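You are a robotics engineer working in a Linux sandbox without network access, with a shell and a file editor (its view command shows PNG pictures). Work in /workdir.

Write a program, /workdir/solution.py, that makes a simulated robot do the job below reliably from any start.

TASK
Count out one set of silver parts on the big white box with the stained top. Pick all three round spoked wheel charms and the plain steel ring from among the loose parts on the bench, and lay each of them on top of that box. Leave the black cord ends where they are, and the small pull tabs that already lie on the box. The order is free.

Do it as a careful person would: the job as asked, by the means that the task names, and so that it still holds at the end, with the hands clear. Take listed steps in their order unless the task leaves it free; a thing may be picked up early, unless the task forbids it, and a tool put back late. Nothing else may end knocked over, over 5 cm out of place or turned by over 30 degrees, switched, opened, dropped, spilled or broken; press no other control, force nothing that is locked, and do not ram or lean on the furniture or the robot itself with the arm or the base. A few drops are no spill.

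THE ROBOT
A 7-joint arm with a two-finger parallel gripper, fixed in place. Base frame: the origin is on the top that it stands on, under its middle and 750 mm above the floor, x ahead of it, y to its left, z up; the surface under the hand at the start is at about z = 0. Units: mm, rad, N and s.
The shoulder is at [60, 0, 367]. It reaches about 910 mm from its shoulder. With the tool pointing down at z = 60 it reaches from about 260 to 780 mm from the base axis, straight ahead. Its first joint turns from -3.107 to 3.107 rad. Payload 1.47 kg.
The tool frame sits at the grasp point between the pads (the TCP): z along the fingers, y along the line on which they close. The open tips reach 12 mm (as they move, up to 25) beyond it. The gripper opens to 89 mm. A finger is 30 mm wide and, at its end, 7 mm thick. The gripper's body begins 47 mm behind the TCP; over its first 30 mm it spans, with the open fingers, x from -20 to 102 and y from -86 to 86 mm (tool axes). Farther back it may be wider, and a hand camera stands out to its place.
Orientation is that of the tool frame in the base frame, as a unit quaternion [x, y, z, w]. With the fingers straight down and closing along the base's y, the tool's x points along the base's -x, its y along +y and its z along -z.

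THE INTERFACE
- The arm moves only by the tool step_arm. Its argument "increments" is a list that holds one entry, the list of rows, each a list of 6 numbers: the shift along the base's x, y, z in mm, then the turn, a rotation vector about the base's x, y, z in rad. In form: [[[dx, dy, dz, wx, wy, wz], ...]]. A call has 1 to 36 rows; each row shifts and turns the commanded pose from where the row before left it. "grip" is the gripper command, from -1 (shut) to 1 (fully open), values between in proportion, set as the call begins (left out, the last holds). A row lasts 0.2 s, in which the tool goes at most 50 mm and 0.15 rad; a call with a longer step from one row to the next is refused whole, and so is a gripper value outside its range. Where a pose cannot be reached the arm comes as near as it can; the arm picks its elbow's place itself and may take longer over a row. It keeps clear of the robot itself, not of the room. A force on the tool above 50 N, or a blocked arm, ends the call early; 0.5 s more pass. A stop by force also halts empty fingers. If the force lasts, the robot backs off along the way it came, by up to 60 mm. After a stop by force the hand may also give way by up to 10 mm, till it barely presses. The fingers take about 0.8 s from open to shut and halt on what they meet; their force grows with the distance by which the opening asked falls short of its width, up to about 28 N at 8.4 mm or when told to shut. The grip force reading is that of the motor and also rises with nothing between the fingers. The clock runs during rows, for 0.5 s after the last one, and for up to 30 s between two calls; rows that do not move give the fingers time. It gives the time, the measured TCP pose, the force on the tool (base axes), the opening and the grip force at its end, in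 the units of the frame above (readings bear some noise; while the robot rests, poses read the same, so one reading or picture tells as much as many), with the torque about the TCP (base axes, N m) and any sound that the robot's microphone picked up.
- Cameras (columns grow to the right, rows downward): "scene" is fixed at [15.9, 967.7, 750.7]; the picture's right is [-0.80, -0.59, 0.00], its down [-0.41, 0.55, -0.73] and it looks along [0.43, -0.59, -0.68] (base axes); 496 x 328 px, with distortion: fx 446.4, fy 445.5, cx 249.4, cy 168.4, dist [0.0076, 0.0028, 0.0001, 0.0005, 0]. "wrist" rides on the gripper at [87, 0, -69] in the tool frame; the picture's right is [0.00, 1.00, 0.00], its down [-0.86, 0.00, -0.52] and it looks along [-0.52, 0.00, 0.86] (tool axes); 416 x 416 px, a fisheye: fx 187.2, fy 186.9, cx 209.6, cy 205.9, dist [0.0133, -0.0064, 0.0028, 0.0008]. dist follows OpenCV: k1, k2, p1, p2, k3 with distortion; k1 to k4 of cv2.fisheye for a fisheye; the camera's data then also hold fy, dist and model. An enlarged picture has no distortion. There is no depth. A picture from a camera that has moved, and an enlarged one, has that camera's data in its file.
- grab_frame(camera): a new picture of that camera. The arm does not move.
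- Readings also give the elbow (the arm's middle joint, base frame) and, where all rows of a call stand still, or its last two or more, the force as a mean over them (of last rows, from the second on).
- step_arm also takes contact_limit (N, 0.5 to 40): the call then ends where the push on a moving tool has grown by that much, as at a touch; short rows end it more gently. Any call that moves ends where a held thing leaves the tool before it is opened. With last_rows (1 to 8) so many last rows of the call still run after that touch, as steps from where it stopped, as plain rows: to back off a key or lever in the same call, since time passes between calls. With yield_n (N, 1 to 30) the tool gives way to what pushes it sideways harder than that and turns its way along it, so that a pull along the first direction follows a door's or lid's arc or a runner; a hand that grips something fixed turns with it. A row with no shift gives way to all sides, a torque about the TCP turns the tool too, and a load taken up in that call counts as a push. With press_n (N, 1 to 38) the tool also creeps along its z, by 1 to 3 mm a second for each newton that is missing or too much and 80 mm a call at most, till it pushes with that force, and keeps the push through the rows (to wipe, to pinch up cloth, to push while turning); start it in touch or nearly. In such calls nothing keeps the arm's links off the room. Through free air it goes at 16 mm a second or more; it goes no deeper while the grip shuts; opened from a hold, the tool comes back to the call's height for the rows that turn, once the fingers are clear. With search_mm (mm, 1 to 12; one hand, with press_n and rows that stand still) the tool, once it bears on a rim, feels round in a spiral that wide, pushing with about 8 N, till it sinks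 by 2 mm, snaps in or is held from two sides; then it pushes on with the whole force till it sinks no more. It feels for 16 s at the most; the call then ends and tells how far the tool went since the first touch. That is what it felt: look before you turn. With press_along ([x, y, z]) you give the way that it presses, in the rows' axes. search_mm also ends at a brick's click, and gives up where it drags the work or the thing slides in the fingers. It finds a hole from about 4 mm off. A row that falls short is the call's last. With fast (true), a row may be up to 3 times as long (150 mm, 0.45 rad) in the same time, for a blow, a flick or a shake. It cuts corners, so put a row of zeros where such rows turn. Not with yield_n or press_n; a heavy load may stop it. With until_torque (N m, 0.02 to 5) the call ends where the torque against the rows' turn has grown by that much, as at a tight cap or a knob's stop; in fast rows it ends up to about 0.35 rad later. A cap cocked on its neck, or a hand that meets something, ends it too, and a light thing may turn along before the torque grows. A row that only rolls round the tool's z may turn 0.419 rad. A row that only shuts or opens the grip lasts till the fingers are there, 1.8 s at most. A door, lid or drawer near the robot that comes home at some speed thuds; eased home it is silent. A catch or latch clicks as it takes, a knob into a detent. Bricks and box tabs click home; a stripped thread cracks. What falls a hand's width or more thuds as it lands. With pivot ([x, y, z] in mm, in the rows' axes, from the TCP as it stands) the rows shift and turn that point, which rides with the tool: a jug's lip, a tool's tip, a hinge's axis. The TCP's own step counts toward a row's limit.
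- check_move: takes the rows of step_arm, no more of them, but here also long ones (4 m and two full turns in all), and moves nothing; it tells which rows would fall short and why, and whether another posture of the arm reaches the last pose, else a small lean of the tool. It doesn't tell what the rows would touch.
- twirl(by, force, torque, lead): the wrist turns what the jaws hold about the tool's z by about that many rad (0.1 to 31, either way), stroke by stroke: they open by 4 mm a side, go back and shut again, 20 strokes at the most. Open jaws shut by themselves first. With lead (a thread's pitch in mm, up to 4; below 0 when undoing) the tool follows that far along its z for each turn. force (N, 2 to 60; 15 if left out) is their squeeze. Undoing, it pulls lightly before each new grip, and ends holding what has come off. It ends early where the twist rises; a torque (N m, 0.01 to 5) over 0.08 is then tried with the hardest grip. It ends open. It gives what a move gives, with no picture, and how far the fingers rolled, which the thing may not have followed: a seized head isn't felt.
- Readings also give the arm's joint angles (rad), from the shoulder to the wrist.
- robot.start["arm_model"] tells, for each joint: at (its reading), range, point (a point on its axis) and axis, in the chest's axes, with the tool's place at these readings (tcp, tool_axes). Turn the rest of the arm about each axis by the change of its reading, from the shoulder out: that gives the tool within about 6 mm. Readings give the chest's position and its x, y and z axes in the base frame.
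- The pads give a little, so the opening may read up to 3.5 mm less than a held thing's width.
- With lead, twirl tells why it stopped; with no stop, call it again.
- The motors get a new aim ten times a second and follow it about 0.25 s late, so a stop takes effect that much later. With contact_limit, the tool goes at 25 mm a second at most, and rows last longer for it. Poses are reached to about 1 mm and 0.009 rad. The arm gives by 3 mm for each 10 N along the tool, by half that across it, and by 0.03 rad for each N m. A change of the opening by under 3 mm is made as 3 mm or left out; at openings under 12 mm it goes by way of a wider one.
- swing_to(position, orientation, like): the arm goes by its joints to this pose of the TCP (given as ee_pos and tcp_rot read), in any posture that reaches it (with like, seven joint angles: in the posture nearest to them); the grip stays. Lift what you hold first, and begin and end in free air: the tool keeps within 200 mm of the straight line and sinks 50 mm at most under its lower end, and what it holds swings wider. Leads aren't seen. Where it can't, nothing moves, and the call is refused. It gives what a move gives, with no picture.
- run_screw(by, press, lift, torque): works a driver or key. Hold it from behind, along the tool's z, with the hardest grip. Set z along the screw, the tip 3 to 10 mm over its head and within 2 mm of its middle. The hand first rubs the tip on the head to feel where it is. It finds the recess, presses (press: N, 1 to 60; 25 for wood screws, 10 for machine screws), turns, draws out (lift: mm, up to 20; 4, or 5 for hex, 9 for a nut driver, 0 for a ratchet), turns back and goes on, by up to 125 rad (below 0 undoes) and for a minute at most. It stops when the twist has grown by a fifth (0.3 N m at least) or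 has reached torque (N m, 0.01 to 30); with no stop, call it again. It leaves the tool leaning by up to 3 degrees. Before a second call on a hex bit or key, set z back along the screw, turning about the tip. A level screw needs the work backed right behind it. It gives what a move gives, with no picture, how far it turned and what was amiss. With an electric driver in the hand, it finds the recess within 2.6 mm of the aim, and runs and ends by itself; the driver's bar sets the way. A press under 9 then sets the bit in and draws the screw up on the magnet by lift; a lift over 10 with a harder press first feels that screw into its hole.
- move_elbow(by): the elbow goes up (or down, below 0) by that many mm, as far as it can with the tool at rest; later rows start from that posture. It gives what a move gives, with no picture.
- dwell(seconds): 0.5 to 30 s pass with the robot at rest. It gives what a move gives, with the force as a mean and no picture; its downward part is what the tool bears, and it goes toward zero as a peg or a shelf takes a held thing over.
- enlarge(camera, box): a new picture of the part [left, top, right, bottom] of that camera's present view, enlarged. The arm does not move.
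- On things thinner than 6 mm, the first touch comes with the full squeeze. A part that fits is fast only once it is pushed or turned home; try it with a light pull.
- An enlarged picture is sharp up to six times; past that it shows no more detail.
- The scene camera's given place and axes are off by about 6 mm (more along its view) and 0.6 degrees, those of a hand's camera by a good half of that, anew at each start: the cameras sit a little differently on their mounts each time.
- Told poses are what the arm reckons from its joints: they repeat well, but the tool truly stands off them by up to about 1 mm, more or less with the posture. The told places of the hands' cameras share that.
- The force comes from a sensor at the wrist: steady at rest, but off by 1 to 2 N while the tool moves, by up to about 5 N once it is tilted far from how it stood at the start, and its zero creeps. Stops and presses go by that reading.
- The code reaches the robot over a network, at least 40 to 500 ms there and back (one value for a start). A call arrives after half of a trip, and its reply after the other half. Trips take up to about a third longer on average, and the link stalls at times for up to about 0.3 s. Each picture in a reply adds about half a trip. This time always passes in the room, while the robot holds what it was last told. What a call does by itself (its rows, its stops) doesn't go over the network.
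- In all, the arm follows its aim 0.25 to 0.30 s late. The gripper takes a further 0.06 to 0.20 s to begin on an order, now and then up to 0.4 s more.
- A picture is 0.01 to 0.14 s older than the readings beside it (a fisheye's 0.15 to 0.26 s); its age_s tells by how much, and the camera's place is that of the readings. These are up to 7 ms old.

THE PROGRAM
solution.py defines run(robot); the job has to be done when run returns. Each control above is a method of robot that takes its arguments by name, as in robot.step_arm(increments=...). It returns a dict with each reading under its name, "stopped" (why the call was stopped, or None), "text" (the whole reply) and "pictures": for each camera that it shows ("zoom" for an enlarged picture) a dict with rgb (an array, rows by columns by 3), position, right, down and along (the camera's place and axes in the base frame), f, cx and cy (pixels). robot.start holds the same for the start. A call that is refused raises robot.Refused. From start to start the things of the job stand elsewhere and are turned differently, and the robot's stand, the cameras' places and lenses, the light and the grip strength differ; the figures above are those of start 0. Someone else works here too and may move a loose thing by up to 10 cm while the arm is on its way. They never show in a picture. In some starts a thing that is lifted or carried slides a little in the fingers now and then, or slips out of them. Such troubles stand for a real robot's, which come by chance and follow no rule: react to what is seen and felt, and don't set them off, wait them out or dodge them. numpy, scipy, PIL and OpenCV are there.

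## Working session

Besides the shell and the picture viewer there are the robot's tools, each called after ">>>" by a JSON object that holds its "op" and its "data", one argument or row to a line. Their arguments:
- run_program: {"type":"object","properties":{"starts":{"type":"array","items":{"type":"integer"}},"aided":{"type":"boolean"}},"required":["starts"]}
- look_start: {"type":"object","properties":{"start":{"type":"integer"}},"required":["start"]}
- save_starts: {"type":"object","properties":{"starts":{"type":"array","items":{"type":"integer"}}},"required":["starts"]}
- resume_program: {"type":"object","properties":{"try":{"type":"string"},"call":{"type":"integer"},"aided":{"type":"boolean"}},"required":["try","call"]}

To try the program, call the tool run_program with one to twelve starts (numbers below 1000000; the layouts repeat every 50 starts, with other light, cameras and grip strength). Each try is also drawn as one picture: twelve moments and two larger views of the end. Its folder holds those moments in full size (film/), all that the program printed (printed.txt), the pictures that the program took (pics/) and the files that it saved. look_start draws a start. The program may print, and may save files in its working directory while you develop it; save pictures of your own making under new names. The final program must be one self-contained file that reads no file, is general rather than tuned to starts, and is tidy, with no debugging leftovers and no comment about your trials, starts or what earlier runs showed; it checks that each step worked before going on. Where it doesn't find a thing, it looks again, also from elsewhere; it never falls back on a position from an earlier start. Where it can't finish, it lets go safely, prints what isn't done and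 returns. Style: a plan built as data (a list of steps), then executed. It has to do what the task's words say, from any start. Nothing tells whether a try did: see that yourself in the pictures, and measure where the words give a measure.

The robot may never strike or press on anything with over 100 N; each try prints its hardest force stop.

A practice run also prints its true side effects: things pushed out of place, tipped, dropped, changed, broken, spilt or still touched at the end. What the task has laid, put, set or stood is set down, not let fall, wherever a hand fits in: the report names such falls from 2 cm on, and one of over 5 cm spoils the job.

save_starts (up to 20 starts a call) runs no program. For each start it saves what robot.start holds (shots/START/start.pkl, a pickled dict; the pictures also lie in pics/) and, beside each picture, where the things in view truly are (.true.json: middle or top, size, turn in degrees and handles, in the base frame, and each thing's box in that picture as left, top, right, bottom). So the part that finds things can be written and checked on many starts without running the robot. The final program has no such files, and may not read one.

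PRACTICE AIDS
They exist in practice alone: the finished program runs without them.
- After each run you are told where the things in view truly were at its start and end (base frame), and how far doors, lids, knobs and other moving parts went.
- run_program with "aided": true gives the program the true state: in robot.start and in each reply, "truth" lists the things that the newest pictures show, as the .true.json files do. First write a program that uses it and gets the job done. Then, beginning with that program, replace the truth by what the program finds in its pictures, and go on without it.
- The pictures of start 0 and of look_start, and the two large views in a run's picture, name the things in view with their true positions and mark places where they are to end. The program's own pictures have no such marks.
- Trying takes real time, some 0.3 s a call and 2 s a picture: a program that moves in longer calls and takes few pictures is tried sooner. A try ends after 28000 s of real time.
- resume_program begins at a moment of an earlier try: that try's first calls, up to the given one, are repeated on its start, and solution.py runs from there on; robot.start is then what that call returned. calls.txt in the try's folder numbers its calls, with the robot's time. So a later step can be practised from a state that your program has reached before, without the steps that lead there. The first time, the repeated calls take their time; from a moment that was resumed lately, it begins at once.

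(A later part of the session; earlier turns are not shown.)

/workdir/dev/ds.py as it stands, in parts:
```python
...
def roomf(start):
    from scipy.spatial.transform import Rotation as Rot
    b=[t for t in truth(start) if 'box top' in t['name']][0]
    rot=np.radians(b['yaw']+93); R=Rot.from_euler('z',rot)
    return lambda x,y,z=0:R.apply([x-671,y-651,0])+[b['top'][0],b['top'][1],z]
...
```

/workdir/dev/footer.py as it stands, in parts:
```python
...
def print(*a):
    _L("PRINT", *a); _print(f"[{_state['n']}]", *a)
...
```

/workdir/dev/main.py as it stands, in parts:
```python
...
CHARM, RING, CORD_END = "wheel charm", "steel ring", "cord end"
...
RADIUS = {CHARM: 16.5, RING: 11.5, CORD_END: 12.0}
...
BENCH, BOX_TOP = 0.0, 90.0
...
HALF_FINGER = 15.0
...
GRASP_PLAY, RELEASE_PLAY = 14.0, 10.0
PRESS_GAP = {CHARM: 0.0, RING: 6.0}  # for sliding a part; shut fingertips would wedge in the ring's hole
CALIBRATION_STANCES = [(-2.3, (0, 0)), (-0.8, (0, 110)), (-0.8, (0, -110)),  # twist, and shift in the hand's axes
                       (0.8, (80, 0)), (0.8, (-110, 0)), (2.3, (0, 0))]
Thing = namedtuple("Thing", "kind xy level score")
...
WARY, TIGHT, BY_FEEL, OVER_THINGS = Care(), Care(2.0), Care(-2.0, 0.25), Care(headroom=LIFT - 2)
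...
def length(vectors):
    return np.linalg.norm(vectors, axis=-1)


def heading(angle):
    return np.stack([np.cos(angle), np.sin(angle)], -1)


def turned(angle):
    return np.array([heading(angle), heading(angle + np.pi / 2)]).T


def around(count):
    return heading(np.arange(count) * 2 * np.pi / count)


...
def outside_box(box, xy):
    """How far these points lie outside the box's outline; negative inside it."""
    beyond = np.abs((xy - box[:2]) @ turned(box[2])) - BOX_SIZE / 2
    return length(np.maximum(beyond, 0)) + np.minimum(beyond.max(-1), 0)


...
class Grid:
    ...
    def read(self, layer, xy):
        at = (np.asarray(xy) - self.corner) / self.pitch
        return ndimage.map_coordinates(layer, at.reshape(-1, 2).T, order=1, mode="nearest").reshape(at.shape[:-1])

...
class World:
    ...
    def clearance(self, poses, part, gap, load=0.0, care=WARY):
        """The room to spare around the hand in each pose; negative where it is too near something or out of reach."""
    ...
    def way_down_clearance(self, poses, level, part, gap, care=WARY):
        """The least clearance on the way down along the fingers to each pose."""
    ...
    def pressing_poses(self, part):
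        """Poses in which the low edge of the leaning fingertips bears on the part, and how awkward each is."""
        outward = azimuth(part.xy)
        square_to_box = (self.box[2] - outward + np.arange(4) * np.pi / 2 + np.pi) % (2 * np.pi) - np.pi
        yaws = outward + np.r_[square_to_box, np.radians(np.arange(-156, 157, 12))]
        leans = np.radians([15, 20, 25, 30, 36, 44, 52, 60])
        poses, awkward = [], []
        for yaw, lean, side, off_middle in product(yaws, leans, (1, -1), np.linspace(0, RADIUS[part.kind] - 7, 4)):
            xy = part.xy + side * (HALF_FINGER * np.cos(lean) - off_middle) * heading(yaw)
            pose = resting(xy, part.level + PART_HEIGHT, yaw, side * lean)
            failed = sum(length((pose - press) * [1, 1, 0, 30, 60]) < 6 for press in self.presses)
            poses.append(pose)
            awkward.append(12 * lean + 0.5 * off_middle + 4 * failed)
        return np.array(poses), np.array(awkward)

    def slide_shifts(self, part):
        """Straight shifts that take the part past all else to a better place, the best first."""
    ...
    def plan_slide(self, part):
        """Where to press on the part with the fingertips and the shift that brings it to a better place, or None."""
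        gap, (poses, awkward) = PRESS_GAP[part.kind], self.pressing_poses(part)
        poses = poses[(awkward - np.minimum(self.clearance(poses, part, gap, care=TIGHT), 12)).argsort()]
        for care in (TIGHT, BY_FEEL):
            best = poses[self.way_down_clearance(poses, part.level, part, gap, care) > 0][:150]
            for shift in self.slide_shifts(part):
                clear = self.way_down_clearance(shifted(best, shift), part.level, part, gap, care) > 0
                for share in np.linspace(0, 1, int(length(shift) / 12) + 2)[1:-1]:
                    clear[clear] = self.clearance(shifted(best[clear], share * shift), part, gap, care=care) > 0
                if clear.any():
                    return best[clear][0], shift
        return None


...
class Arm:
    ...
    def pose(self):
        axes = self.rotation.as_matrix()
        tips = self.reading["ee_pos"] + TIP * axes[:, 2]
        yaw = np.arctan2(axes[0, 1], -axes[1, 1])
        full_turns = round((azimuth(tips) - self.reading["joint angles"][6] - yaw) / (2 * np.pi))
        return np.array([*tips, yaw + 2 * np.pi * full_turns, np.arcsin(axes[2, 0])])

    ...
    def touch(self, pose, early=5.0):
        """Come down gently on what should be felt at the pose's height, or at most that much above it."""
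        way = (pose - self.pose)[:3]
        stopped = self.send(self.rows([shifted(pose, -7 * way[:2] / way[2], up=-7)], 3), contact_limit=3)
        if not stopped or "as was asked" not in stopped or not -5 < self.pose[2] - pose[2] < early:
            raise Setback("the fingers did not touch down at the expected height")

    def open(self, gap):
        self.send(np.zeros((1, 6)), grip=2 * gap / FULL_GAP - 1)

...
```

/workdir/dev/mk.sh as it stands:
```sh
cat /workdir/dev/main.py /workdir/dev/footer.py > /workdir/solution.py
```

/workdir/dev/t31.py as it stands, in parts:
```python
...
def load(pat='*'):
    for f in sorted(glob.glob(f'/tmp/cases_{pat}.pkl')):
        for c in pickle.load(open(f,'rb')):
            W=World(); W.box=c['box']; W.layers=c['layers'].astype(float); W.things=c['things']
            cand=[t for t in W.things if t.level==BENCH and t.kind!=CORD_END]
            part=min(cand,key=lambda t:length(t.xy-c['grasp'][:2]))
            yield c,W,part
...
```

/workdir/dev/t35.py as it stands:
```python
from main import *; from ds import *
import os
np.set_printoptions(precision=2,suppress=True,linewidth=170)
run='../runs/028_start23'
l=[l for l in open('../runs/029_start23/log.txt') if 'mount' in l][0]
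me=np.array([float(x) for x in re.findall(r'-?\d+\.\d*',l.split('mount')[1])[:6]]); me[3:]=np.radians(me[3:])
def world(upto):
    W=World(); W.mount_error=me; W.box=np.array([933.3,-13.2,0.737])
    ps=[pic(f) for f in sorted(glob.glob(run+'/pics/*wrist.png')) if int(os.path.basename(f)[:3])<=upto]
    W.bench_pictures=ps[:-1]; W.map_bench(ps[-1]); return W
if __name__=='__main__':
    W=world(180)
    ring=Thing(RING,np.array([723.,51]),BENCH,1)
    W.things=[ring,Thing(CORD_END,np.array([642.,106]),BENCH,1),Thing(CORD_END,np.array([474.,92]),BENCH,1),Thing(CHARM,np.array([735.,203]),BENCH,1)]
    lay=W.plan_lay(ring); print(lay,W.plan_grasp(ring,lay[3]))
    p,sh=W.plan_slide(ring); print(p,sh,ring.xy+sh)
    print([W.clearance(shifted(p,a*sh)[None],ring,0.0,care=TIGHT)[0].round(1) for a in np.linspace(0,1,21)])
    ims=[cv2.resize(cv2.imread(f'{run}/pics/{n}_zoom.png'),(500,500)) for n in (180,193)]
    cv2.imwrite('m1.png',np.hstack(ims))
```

>>> {"op": "run_program", "data": {
  "starts": [14],
  "aided": true
}}

```text
start 14: the program ran to its end; ended at 506 s after 235 calls; force stops 0; side effects: none; picture: runs/034_start14/film.png
truly, at the start (base frame, mm): wheel charm middle [372.0, 498.0, 2.0], turned 39.0 degrees; white counting box top top [723.0, 340.0, 90.0], turned -138.0 degrees; wheel charm middle [517.0, 537.0, 2.0], turned 167.0 degrees; wheel charm middle [462.0, 406.0, 2.0], turned 155.0 degrees; steel ring middle [381.0, 411.0, 2.0], turned 96.0 degrees; long zip puller middle [425.0, 199.0, 17.0], turned -43.0 degrees; zip pull tab middle [452.0, 206.0, 16.0], turned -70.0 degrees; zip pull tab middle [451.0, 230.0, 11.0], turned 153.0 degrees; cord end middle [430.0, 235.0, 9.0], turned 39.0 degrees; zip pull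 tab middle [414.0, 199.0, 14.0], turned 19.0 degrees; cord end middle [452.0, 246.0, 9.0], turned 32.0 degrees; cord end middle [434.0, 221.0, 9.0], turned 27.0 degrees; teardrop zip puller middle [463.0, 207.0, 14.0], turned 167.0 degrees; cord end middle [464.0, 262.0, 9.0], turned -20.0 degrees; zip pull tab middle [488.0, 222.0, 16.0], turned 125.0 degrees; cord end middle [438.0, 204.0, 9.0], turned -49.0 degrees
truly, at the end (base frame, mm): wheel charm middle [372.0, 498.0, 2.0], turned 39.0 degrees; white counting box top top [723.0, 340.0, 90.0], turned -138.0 degrees; wheel charm middle [517.0, 537.0, 2.0], turned 167.0 degrees; wheel charm middle [462.0, 406.0, 2.0], turned 155.0 degrees; steel ring middle [400.0, 458.0, 2.0], turned 64.0 degrees; cord end middle [431.0, 460.0, 5.0], turned -135.0 degrees; cord end middle [262.0, 446.0, 5.0], turned -95.0 degrees; cord end middle [430.0, 235.0, 9.0], turned 39.0 degrees; zip pull tab middle [617.0, 276.0, 91.0], turned -65.0 degrees; cord end middle [434.0, 221.0, 9.0], turned 27.0 degrees; zip pull tab middle [452.0, 206.0, 16.0], turned -70.0 degrees; teardrop zip puller middle [463.0, 207.0, 14.0], turned 167.0 degrees; long zip puller middle [425.0, 199.0, 17.0], turned -43.0 degrees; cord end middle [397.0, 186.0, 9.0], turned -34.0 degrees; cord end middle [384.0, 179.0, 9.0], turned -16.0 degrees; long zip puller middle [474.0, 180.0, 14.0], turned -107.0 degrees
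lean 15 inset 0 dir 354 z 7.9 ['6.51', '6.61'] miss [24.37 -9.09]
lean 20 inset 0 dir 308 z 9.1 ['7.15', '7.57'] miss [ 11.97 -13.02]
lean 20 inset 1.5 dir 139 z 9.1 ['6.35', '5.87'] miss [-4.49  1.25]
lean 25 inset 3 dir 236 z 10.3 ['7.42', '7.25'] miss [-0.01  1.8 ]
lean -15 inset 4.5 dir 52 z 7.9 ['5.1', '6.7'] miss [-6.67  0.03]
lean 36 inset 0 dir 26 z 12.8 ['9.8', '12.17'] miss [-6.06  2.06]
lean 44 inset 1.5 dir 180 z 14.4 ['10.99', '11.15'] miss [ 2.32 -1.22]
no plan 1.0471975511965976
no plan 1.0471975511965976
lean -20 inset 0 dir 142 z 9.1 ['7.14', '5.95'] miss [-5.16  0.37]
lean 30 inset 4.5 dir 200 z 11.5 ['8.43', '8.31'] miss [-0.82  1.66]
no plan 0.9075712110370514
lean -20 inset 0 dir 85 z 9.1 ['6.59', '7.06'] miss [-4.09  0.21]
lean -15 inset 0 dir 281 z 7.9 ['6.52', '8.42'] miss [  0.97 -11.98]
```

```bash
cd /workdir/dev; python3 - <<'EOF'
s=open('main.py').read()
def rep(a,b):
    global s
    assert s.count(a)==1,(s.count(a),a)
    s=s.replace(a,b)
rep("PRESS_GAP = {CHARM: 0.0, RING: 6.0}  # for sliding a part; shut fingertips would wedge in the ring's hole\n",
    "PRESS_GAP = {CHARM: 0.0, RING: 12.0}            # a ring is slid by one fingertip in its hole, since two would wedge\nPRESS_ASIDE = {CHARM: [0.0], RING: [-9.5, 9.5]}  # from the middle of the hand to what bears on the part\n")
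rep('''        poses, awkward = [], []
        for yaw, lean, side, off_middle in product(yaws, leans, (1, -1), np.linspace(0, RADIUS[part.kind] - 7, 4)):
            xy = part.xy + side * (HALF_FINGER * np.cos(lean) - off_middle) * heading(yaw)
''','''        off_middles = np.linspace(0, RADIUS[part.kind] - 7, 4)
        poses, awkward = [], []
        for yaw, lean, side, off_middle, aside in product(yaws, leans, (1, -1), off_middles, PRESS_ASIDE[part.kind]):
            xy = part.xy + turned(yaw) @ [side * (HALF_FINGER * np.cos(lean) - off_middle), aside]
''')
rep('''        poses = poses[(awkward - np.minimum(self.clearance(poses, part, gap, care=TIGHT), 12)).argsort()]
        for care in (TIGHT, BY_FEEL):
            best = poses[self.way_down_clearance(poses, part.level, part, gap, care) > 0][:150]
            for shift in self.slide_shifts(part):
''','''        awkward -= np.minimum(self.clearance(poses, part, gap, care=TIGHT), 12)
        pointing = np.sign(poses[:, 4:]) * heading(poses[:, 3])
        for care in (TIGHT, BY_FEEL):
            usable = self.way_down_clearance(poses, part.level, part, gap, care) > 0
            for shift in self.slide_shifts(part):
                cost = awkward + 4 * pointing @ shift / length(shift)  # fingertips pull better than they push
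                best = poses[usable][cost[usable].argsort()[:150]]
''')
rep("not -5 < self.pose[2] - pose[2] < early","not -6 < self.pose[2] - pose[2] < early")
s=s.replace("PRESS_GAP = {CHARM: 0.0, RING: 12.0}            #","PRESS_GAP = {CHARM: 0.0, RING: 12.0}             #")
open('main.py','w').write(s)
EOF
awk 'length>120{print FILENAME": "FNR": "length}' main.py
cat > t36.py <<'EOF'
from t31 import *
import main, main_v7
from t35 import world
Ws=[]
for pat,s in (('024_start54',4),('024_start58',8)):
    c,W,part=list(load(pat))[-1]; Ws.append((W,roomf(s),pat))
r0=roomf(8); Ws.append((world(180),lambda x,y:r0(x,y)+[212,-354,0],'23'))
for W,room,name in Ws:
    print(name); box0=W.box.copy()
    base=[Thing(CORD_END,room(*p)[:2],BENCH,1) for p in ((270,400),(380,530))]
    for kind,p,lv in ((RING,(535,568),0),(RING,(537,610),0),(RING,(540,660),0),(RING,(530,660),0),(RING,(542,710),0),(RING,(533,535),0),(RING,(525,515),0),(RING,(510,390),0),(RING,(505,480),0),(RING,(480,740),0),(RING,(558,660),90),(RING,(562,560),90),(RING,(600,520),90),(CHARM,(495,390),0),(CHARM,(530,620),0),(CHARM,(560,570),90)):
        part=Thing(kind,room(*p)[:2],float(lv),1); W.things=base+[part]
        W.box=box0.copy(); ov=RADIUS[kind]-outside_box(W.box,part.xy)
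        if ov>0 and not lv: W.box[:2]+=min(ov,5)*around(72)[outside_box(W.box,part.xy+around(72)).argmin()]
        out=[]
        O=main_v7.World(); O.__dict__.update(W.__dict__)
        for X,gap in ((O,0.0),(W,PRESS_GAP[kind])):
            t0=time.time(); r=X.plan_slide(part)
            out.append('None' if r is None else f"{np.degrees(r[0][3:]).round()} inset {15*np.cos(r[0][4])-np.sign(r[0][4])*(r[0][:2]-part.xy)@heading(r[0][3]):.1f} cl {W.clearance(r[0][None],part,gap,care=TIGHT)[0]:.1f} {r[1].round()} push {np.sign(r[0][4])*heading(r[0][3])@r[1]/length(r[1]):.1f}")
        print(kind[:2],p,lv,' | '.join(out),round(time.time()-t0,1))
EOF
python3 t36.py
```

```text
024_start54
st (535, 568) 0 [-10.  60.] inset 4.5 cl -1.8 [-97. -26.] push -0.9 | [-3. 60.] inset 4.5 cl -1.0 [-97. -26.] push -1.0 1.1
st (537, 610) 0 [ 4. 60.] inset 4.5 cl -1.8 [-104.  -60.] push -0.9 | [ 4. 60.] inset 4.5 cl -1.3 [-104.  -60.] push -0.9 1.2
st (540, 660) 0 [18. 60.] inset 4.5 cl -2.8 [-99. -99.] push -0.9 | [18. 60.] inset 4.5 cl -1.6 [-99. -99.] push -0.9 1.2
st (530, 660) 0 [19. 60.] inset 4.5 cl 6.3 [-99. -99.] push -0.9 | [19. 60.] inset 4.5 cl 7.6 [-99. -99.] push -0.9 0.7
st (542, 710) 0 None | None 1.5
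st (533, 535) 0 [13. 60.] inset 4.5 cl -2.5 [-121.  -70.] push -1.0 | [25. 60.] inset 4.5 cl -14.3 [-121.  -70.] push -1.0 1.2
st (525, 515) 0 [12. 60.] inset 4.5 cl 1.7 [-121.  -70.] push -1.0 | [12. 60.] inset 4.5 cl 3.8 [-121.  -70.] push -1.0 0.8
st (510, 390) 0 [ 5. 60.] inset 1.5 cl -8.1 [-116.   31.] push -0.9 | [ 5. 60.] inset 3.0 cl -6.0 [-116.   31.] push -0.9 1.3
st (505, 480) 0 [23. 60.] inset 4.5 cl 6.7 [-97. -26.] push -1.0 | [23. 60.] inset -0.0 cl 7.1 [-97. -26.] push -1.0 0.8
st (480, 740) 0 None | None 1.4
st (558, 660) 90 [65. 44.] inset -0.0 cl 27.1 [40.  0.] push 0.4 | [77. 44.] inset 0.0 cl 27.1 [40.  0.] push 0.2 0.8
st (562, 560) 90 [60. 15.] inset 0.0 cl 13.5 [20.  0.] push 0.5 | [84. 15.] inset 1.5 cl 16.1 [20.  0.] push 0.1 0.9
st (600, 520) 90 [87. 15.] inset -0.0 cl 4.0 [-10.  17.] push 0.8 | [87. 20.] inset 0.0 cl 0.2 [10. 17.] push 0.9 1.0
wh (495, 390) 0 [162. -36.] inset 9.5 cl 7.3 [-100.    0.] push -1.0 | [162. -36.] inset 9.5 cl 7.3 [-100.    0.] push -1.0 0.4
wh (530, 620) 0 [ 5. 52.] inset 9.5 cl 6.8 [-104.  -60.] push -0.9 | [ 5. 52.] inset 9.5 cl 6.8 [-104.  -60.] push -0.9 0.3
wh (560, 570) 90 [61. 20.] inset -0.0 cl 18.6 [40.  0.] push 0.5 | [87. 25.] inset 0.0 cl 17.1 [40.  0.] push 0.1 0.5
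024_start58
st (535, 568) 0 [-35.  60.] inset 4.5 cl -2.3 [-21.  77.] push -0.8 | [-35.  60.] inset 4.5 cl -1.5 [-40.  69.] push -0.9 1.1
st (537, 610) 0 [-35.  60.] inset 4.5 cl -2.3 [-69.  40.] push -1.0 | [-35.  60.] inset 4.5 cl -1.5 [-69.  40.] push -1.0 0.9
st (540, 660) 0 [-23.  60.] inset 4.5 cl -3.0 [-97.  26.] push -1.0 | [-23.  60.] inset 4.5 cl -1.5 [-97.  26.] push -1.0 0.9
st (530, 660) 0 [-22.  60.] inset 4.5 cl 5.5 [-97.  26.] push -1.0 | [-22.  60.] inset 4.5 cl 7.1 [-97.  26.] push -1.0 0.6
st (542, 710) 0 None | [-10.  60.] inset 4.5 cl -0.9 [-140.    0.] push -1.0 0.9
st (533, 535) 0 [-24.  60.] inset 4.5 cl -17.3 [-155.   41.] push -1.0 | [-36.  60.] inset 4.5 cl -1.5 [21. 77.] push -0.4 1.1
st (525, 515) 0 [-35.  60.] inset 4.5 cl 3.1 [-139.   80.] push -1.0 | [-48.  52.] inset 4.5 cl 1.0 [-21.  77.] push -0.9 0.6
st (510, 390) 0 [-60.  60.] inset 4.5 cl -8.0 [-60. 104.] push -1.0 | [-60.  60.] inset 3.0 cl -8.0 [-60. 104.] push -1.0 1.0
st (505, 480) 0 [-48.  60.] inset 4.5 cl 2.0 [-104.   60.] push -1.0 | [-34.  60.] inset 4.5 cl 0.3 [  0. 100.] push -0.6 0.5
st (480, 740) 0 [18. 30.] inset -0.0 cl 13.4 [-121.  -70.] push -1.0 | [30. 30.] inset -0.0 cl 16.7 [-121.  -70.] push -1.0 0.7
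st (558, 660) 90 [180. -15.] inset -0.0 cl 76.7 [40.  0.] push 1.0 | [-108.  -15.] inset 0.0 cl 44.9 [40.  0.] push 0.3 1.0
st (562, 560) 90 [ 10. -15.] inset 0.0 cl 13.3 [  5. -19.] push -0.1 | [70. 15.] inset 0.0 cl 15.9 [  5. -19.] push -0.8 1.1
st (600, 520) 90 [42. 15.] inset 0.0 cl 2.2 [19.  5.] push 0.9 | [42. 15.] inset 0.0 cl 1.8 [19.  5.] push 0.9 1.0
wh (495, 390) 0 [-58.  60.] inset 9.5 cl 7.2 [-50.  87.] push -1.0 | [-58.  60.] inset 9.5 cl 7.2 [-50.  87.] push -1.0 0.3
wh (530, 620) 0 [-34.  60.] inset 9.5 cl 8.8 [-69.  40.] push -1.0 | [-34.  60.] inset 9.5 cl 8.8 [-69.  40.] push -1.0 0.4
wh (560, 570) 90 [34. 15.] inset -0.0 cl 30.1 [40.  0.] push 0.8 | [82. 15.] inset 0.0 cl 15.3 [40.  0.] push 0.1 0.7
23
st (535, 568) 0 [-48.  60.] inset 4.5 cl -1.0 [-50.  87.] push -1.0 | [-70.  60.] inset 4.5 cl -1.5 [-60. 104.] push -1.0 1.2
st (537, 610) 0 [-48.  60.] inset 3.0 cl -2.5 [-87.  50.] push -1.0 | [-48.  60.] inset 4.5 cl -1.0 [-87.  50.] push -1.0 1.2
st (540, 660) 0 [-42.  60.] inset 4.5 cl -1.7 [-120.    0.] push -0.7 | [-42.  60.] inset 4.5 cl -3.3 [-120.    0.] push -0.7 1.3
st (530, 660) 0 [-41.  52.] inset 4.5 cl 2.9 [-120.    0.] push -0.8 | [-29.  52.] inset 4.5 cl 3.2 [-120.    0.] push -0.9 0.7
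st (542, 710) 0 [-16.  60.] inset 4.5 cl -3.1 [-116.   31.] push -1.0 | [-16.  60.] inset 4.5 cl -1.3 [-116.   31.] push -1.0 1.1
st (533, 535) 0 [-60.  60.] inset 4.5 cl -2.2 [-26.  97.] push -1.0 | [-48.  60.] inset 4.5 cl -1.0 [-26.  97.] push -0.9 1.1
st (525, 515) 0 [-73.  60.] inset 4.5 cl 3.0 [-26.  97.] push -1.0 | [-61.  60.] inset 4.5 cl 0.3 [-26.  97.] push -1.0 0.7
st (510, 390) 0 None | None 1.3
st (505, 480) 0 [132. -36.] inset 4.5 cl 4.0 [-40.  69.] push -1.0 | [132. -36.] inset 4.5 cl 4.0 [-40.  69.] push -1.0 0.8
st (480, 740) 0 [ 1. 36.] inset 3.0 cl 27.5 [-160.    0.] push -1.0 | [-11.  44.] inset -0.0 cl 34.4 [-160.    0.] push -1.0 0.8
st (558, 660) 90 [ 5. 36.] inset 1.5 cl 37.6 [40.  0.] push 1.0 | [17. 36.] inset 1.5 cl 40.6 [40.  0.] push 1.0 0.8
st (562, 560) 90 [24. 15.] inset 0.0 cl 16.4 [  5. -19.] push -0.2 | [36. 15.] inset 0.0 cl 13.0 [  5. -19.] push -0.4 0.8
st (600, 520) 90 [42. 15.] inset 0.0 cl 3.5 [19.  5.] push 0.9 | [42. 15.] inset -0.0 cl 3.3 [19.  5.] push 0.9 0.7
wh (495, 390) 0 [125. -25.] inset 0.0 cl -16.8 [ 31. 116.] push -0.6 | [125. -25.] inset 0.0 cl -16.8 [ 31. 116.] push -0.6 0.7
wh (530, 620) 0 [-55.  60.] inset 9.5 cl 9.2 [-97.  26.] push -0.8 | [-55.  60.] inset 9.5 cl 9.2 [-97.  26.] push -0.8 0.4
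wh (560, 570) 90 [25. 20.] inset -0.0 cl 20.2 [40.  0.] push 0.9 | [25. 20.] inset -0.0 cl 20.2 [40.  0.] push 0.9 0.5
```

```bash
cd /workdir; sh dev/mk.sh; grep -n "held thing" runs/012_start11/log.txt | head -2 | cut -c1-100; awk '$4=="grab_frame"{printf "%s ",$1}' runs/012_start11/calls.txt | cut -c1-200; echo; ls runs/01[4-8]_start11/pics | head -3
```

```text
22:[61 t=102.7] send 13 {} -> [573.43 556.14 106.72   1.34   0.21] gap 0.0 F [-0.1, 0.5, -0.5] stopp
23:[61 t=102.7] PRINT lay steel ring 1 of 1 on the box: stopped in row 13: the held thing left the t
1 9 13 17 21 25 29 50 72 76 82 88 94 100 106 112 118 124 130 136 142 148 154 160 166 172 178 184 190 196 202 208 232 256 280 286 292 298 304 310 316 322 328 334 340 346 352 358 364 370 376 382 388 394

runs/014_start11/pics:
090_wrist.json
090_wrist.png
```

>>> {"op": "resume_program", "data": {
  "try": "028_start23",
  "call": 85,
  "aided": true
}}

```text
start 23: the program ran to its end; ended at 649 s after 257 calls; force stops 0; side effects: none; picture: runs/035_start23/film.png
truly, at the start (base frame, mm): wheel charm middle [430.0, 7.0, 2.0], turned -110.0 degrees; white counting box top top [935.0, -14.0, 90.0], turned -138.0 degrees; wheel charm middle [736.0, 203.0, 2.0], turned 164.0 degrees; wheel charm middle [388.0, -33.0, 2.0], turned 31.0 degrees; steel ring middle [600.0, 119.0, 2.0], turned -18.0 degrees
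truly, at the end (base frame, mm): wheel charm middle [884.0, 50.0, 92.0], turned -111.0 degrees; white counting box top top [935.0, -14.0, 90.0], turned -138.0 degrees; wheel charm middle [829.0, -27.0, 92.0], turned 166.0 degrees; wheel charm middle [851.0, 20.0, 92.0], turned 35.0 degrees; steel ring middle [797.0, -21.0, 92.0], turned -47.0 degrees; cord end middle [474.0, 92.0, 5.0], turned -95.0 degrees; cord end middle [643.0, 106.0, 5.0], turned -135.0 degrees; long zip puller middle [638.0, -155.0, 17.0], turned -43.0 degrees; zip pull tab middle [663.0, -123.0, 11.0], turned 153.0 degrees; zip pull tab middle [664.0, -147.0, 16.0], turned -70.0 degrees; zip pull tab middle [636.0, -187.0, 15.0], turned 178.0 degrees; teardrop zip puller middle [675.0, -146.0, 14.0], turned 167.0 degrees; zip pull tab middle [667.0, -158.0, 10.0], turned -16.0 degrees; zip pull tab middle [602.0, -226.0, 14.0], turned -36.0 degrees; zip pull tab middle [654.0, -185.0, 16.0], turned -35.0 degrees; cord end middle [639.0, -194.0, 9.0], turned -94.0 degrees
[84] lay steel ring 1 of 1 on the box: stopped in row 7: the held thing left the tool; the commanded pose is now the measured one
[161] lay wheel charm 2 of 3 on the box: stopped in row 12: the held thing left the tool; the commanded pose is now the measured one
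[257] steel ring: 1 of 1 on the box
[257] wheel charm: 3 of 3 on the box
calls 257 clock 648.8 slides 3
```

```bash
cd /workdir; grep -h -A4 "SLIDE" runs/035_start23/log.txt | cut -c1-210; grep -h "PRINT\|POSTURE" runs/035_start23/log.txt | cut -c1-200
```

```text
[55 t=239.5] SLIDE (array([784.14,  39.75,  16.99,  -0.83,   1.05]), array([-56.57,  56.57]))
[57 t=250.8] POSTURE [1.405, 1.532, -1.344, 1.723, 0.628, 0.567, 1.134] [159.1, 280.9, 366.9] [705.0, 127.3, 193.0]
[58 t=258.8] POSTURE [1.061, 1.806, -1.239, 1.37, 0.634, 0.436, 1.316] [240.3, 221.1, 282.1] [766.1, 59.1, 41.0]
[59 t=259.7] send 37 {'contact_limit': 4} -> [781.54  42.43  24.65  -0.83   1.05] gap 11.9 F [-0.4, -0.1, -0.3] 
[60 t=261.9] send 6 {'contact_limit': 3} -> [786.34  37.02  13.95  -0.83   1.04] gap 11.9 F [-0.4, -0.2, 0.1] stopped in row 6: the force on the tool changed by as much a
--
[174 t=474.6] SLIDE (array([371.83, -31.38,   7.88,  -0.1 ,  -0.26]), array([40.,  0.]))
[177 t=490.9] send 35 {'contact_limit': 4} -> [375.61 -32.2   15.65  -0.1   -0.27] gap 0.0 F [0.1, -0.2, -0.1] 
[178 t=492.7] send 6 {'contact_limit': 3} -> [371.09 -31.08   7.83  -0.11  -0.26] gap 0.0 F [0.1, 0.0, 0.9] stopped in row 5: the force on the tool changed by as much a
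[179 t=495.6] send 11 {'press_n': 3, 'press_along': [0, 0, -1]} -> [411.59 -31.54   7.42  -0.1   -0.26] gap 0.0 F [-1.1, -0.3, 3.2] 
[186 t=502.6] bench [406.24 -32.83] 120 wh(412,-33)s0.86e[2.  0.2] co(472,92) co(642,106)
--
[219 t=563.8] SLIDE (array([794.69,  71.33,   7.88,   2.42,  -0.26]), array([-57.96,  15.53]))
[222 t=582.4] send 35 {'contact_limit': 4} -> [794.71  73.67  16.1    2.41  -0.26] gap 0.0 F [0.0, -0.3, -0.1] 
[223 t=584.1] send 6 {'contact_limit': 3} -> [794.37  71.02   7.81   2.42  -0.26] gap 0.0 F [0.0, -0.3, 0.1] stopped in row 5: the force on the tool changed by as much a
[224 t=587.9] send 15 {'press_n': 3, 'press_along': [0, 0, -1]} -> [736.37  86.82   7.51   2.42  -0.26] gap 0.0 F [1.4, -1.1, 3.0] 
[231 t=599.1] bench [754.88  88.71] 120 wh(734,95)s0.83e[1.8 0.1] co(644,108) co(472,92)
[57 t=250.8] POSTURE [1.405, 1.532, -1.344, 1.723, 0.628, 0.567, 1.134] [159.1, 280.9, 366.9] [705.0, 127.3, 193.0]
[58 t=258.8] POSTURE [1.061, 1.806, -1.239, 1.37, 0.634, 0.436, 1.316] [240.3, 221.1, 282.1] [766.1, 59.1, 41.0]
[63 t=269.1] POSTURE [1.593, 1.508, -1.346, 1.819, 0.572, 0.639, 1.232] [104.0, 294.0, 374.1] [651.5, 178.5, 192.4]
[65 t=272.3] POSTURE [1.777, 1.367, -1.539, 1.831, 0.447, 0.867, 1.192] [53.1, 291.9, 424.8] [603.5, 232.1, 311.7]
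[84 t=310.6] PRINT lay steel ring 1 of 1 on the box: stopped in row 7: the held thing left the tool; the commanded pose is now the measured one
[161 t=456.6] PRINT lay wheel charm 2 of 3 on the box: stopped in row 12: the held thing left the tool; the commanded pose is now the measured one
[257 t=648.8] PRINT steel ring: 1 of 1 on the box
[257 t=648.8] PRINT wheel charm: 3 of 3 on the box
```

```bash
cd /workdir; cp dev/main.py solution.py; cp dev/main.py dev/main_v8.py; md5sum solution.py
```

```text
2960d6659072b26620161e0403eca839  solution.py
```

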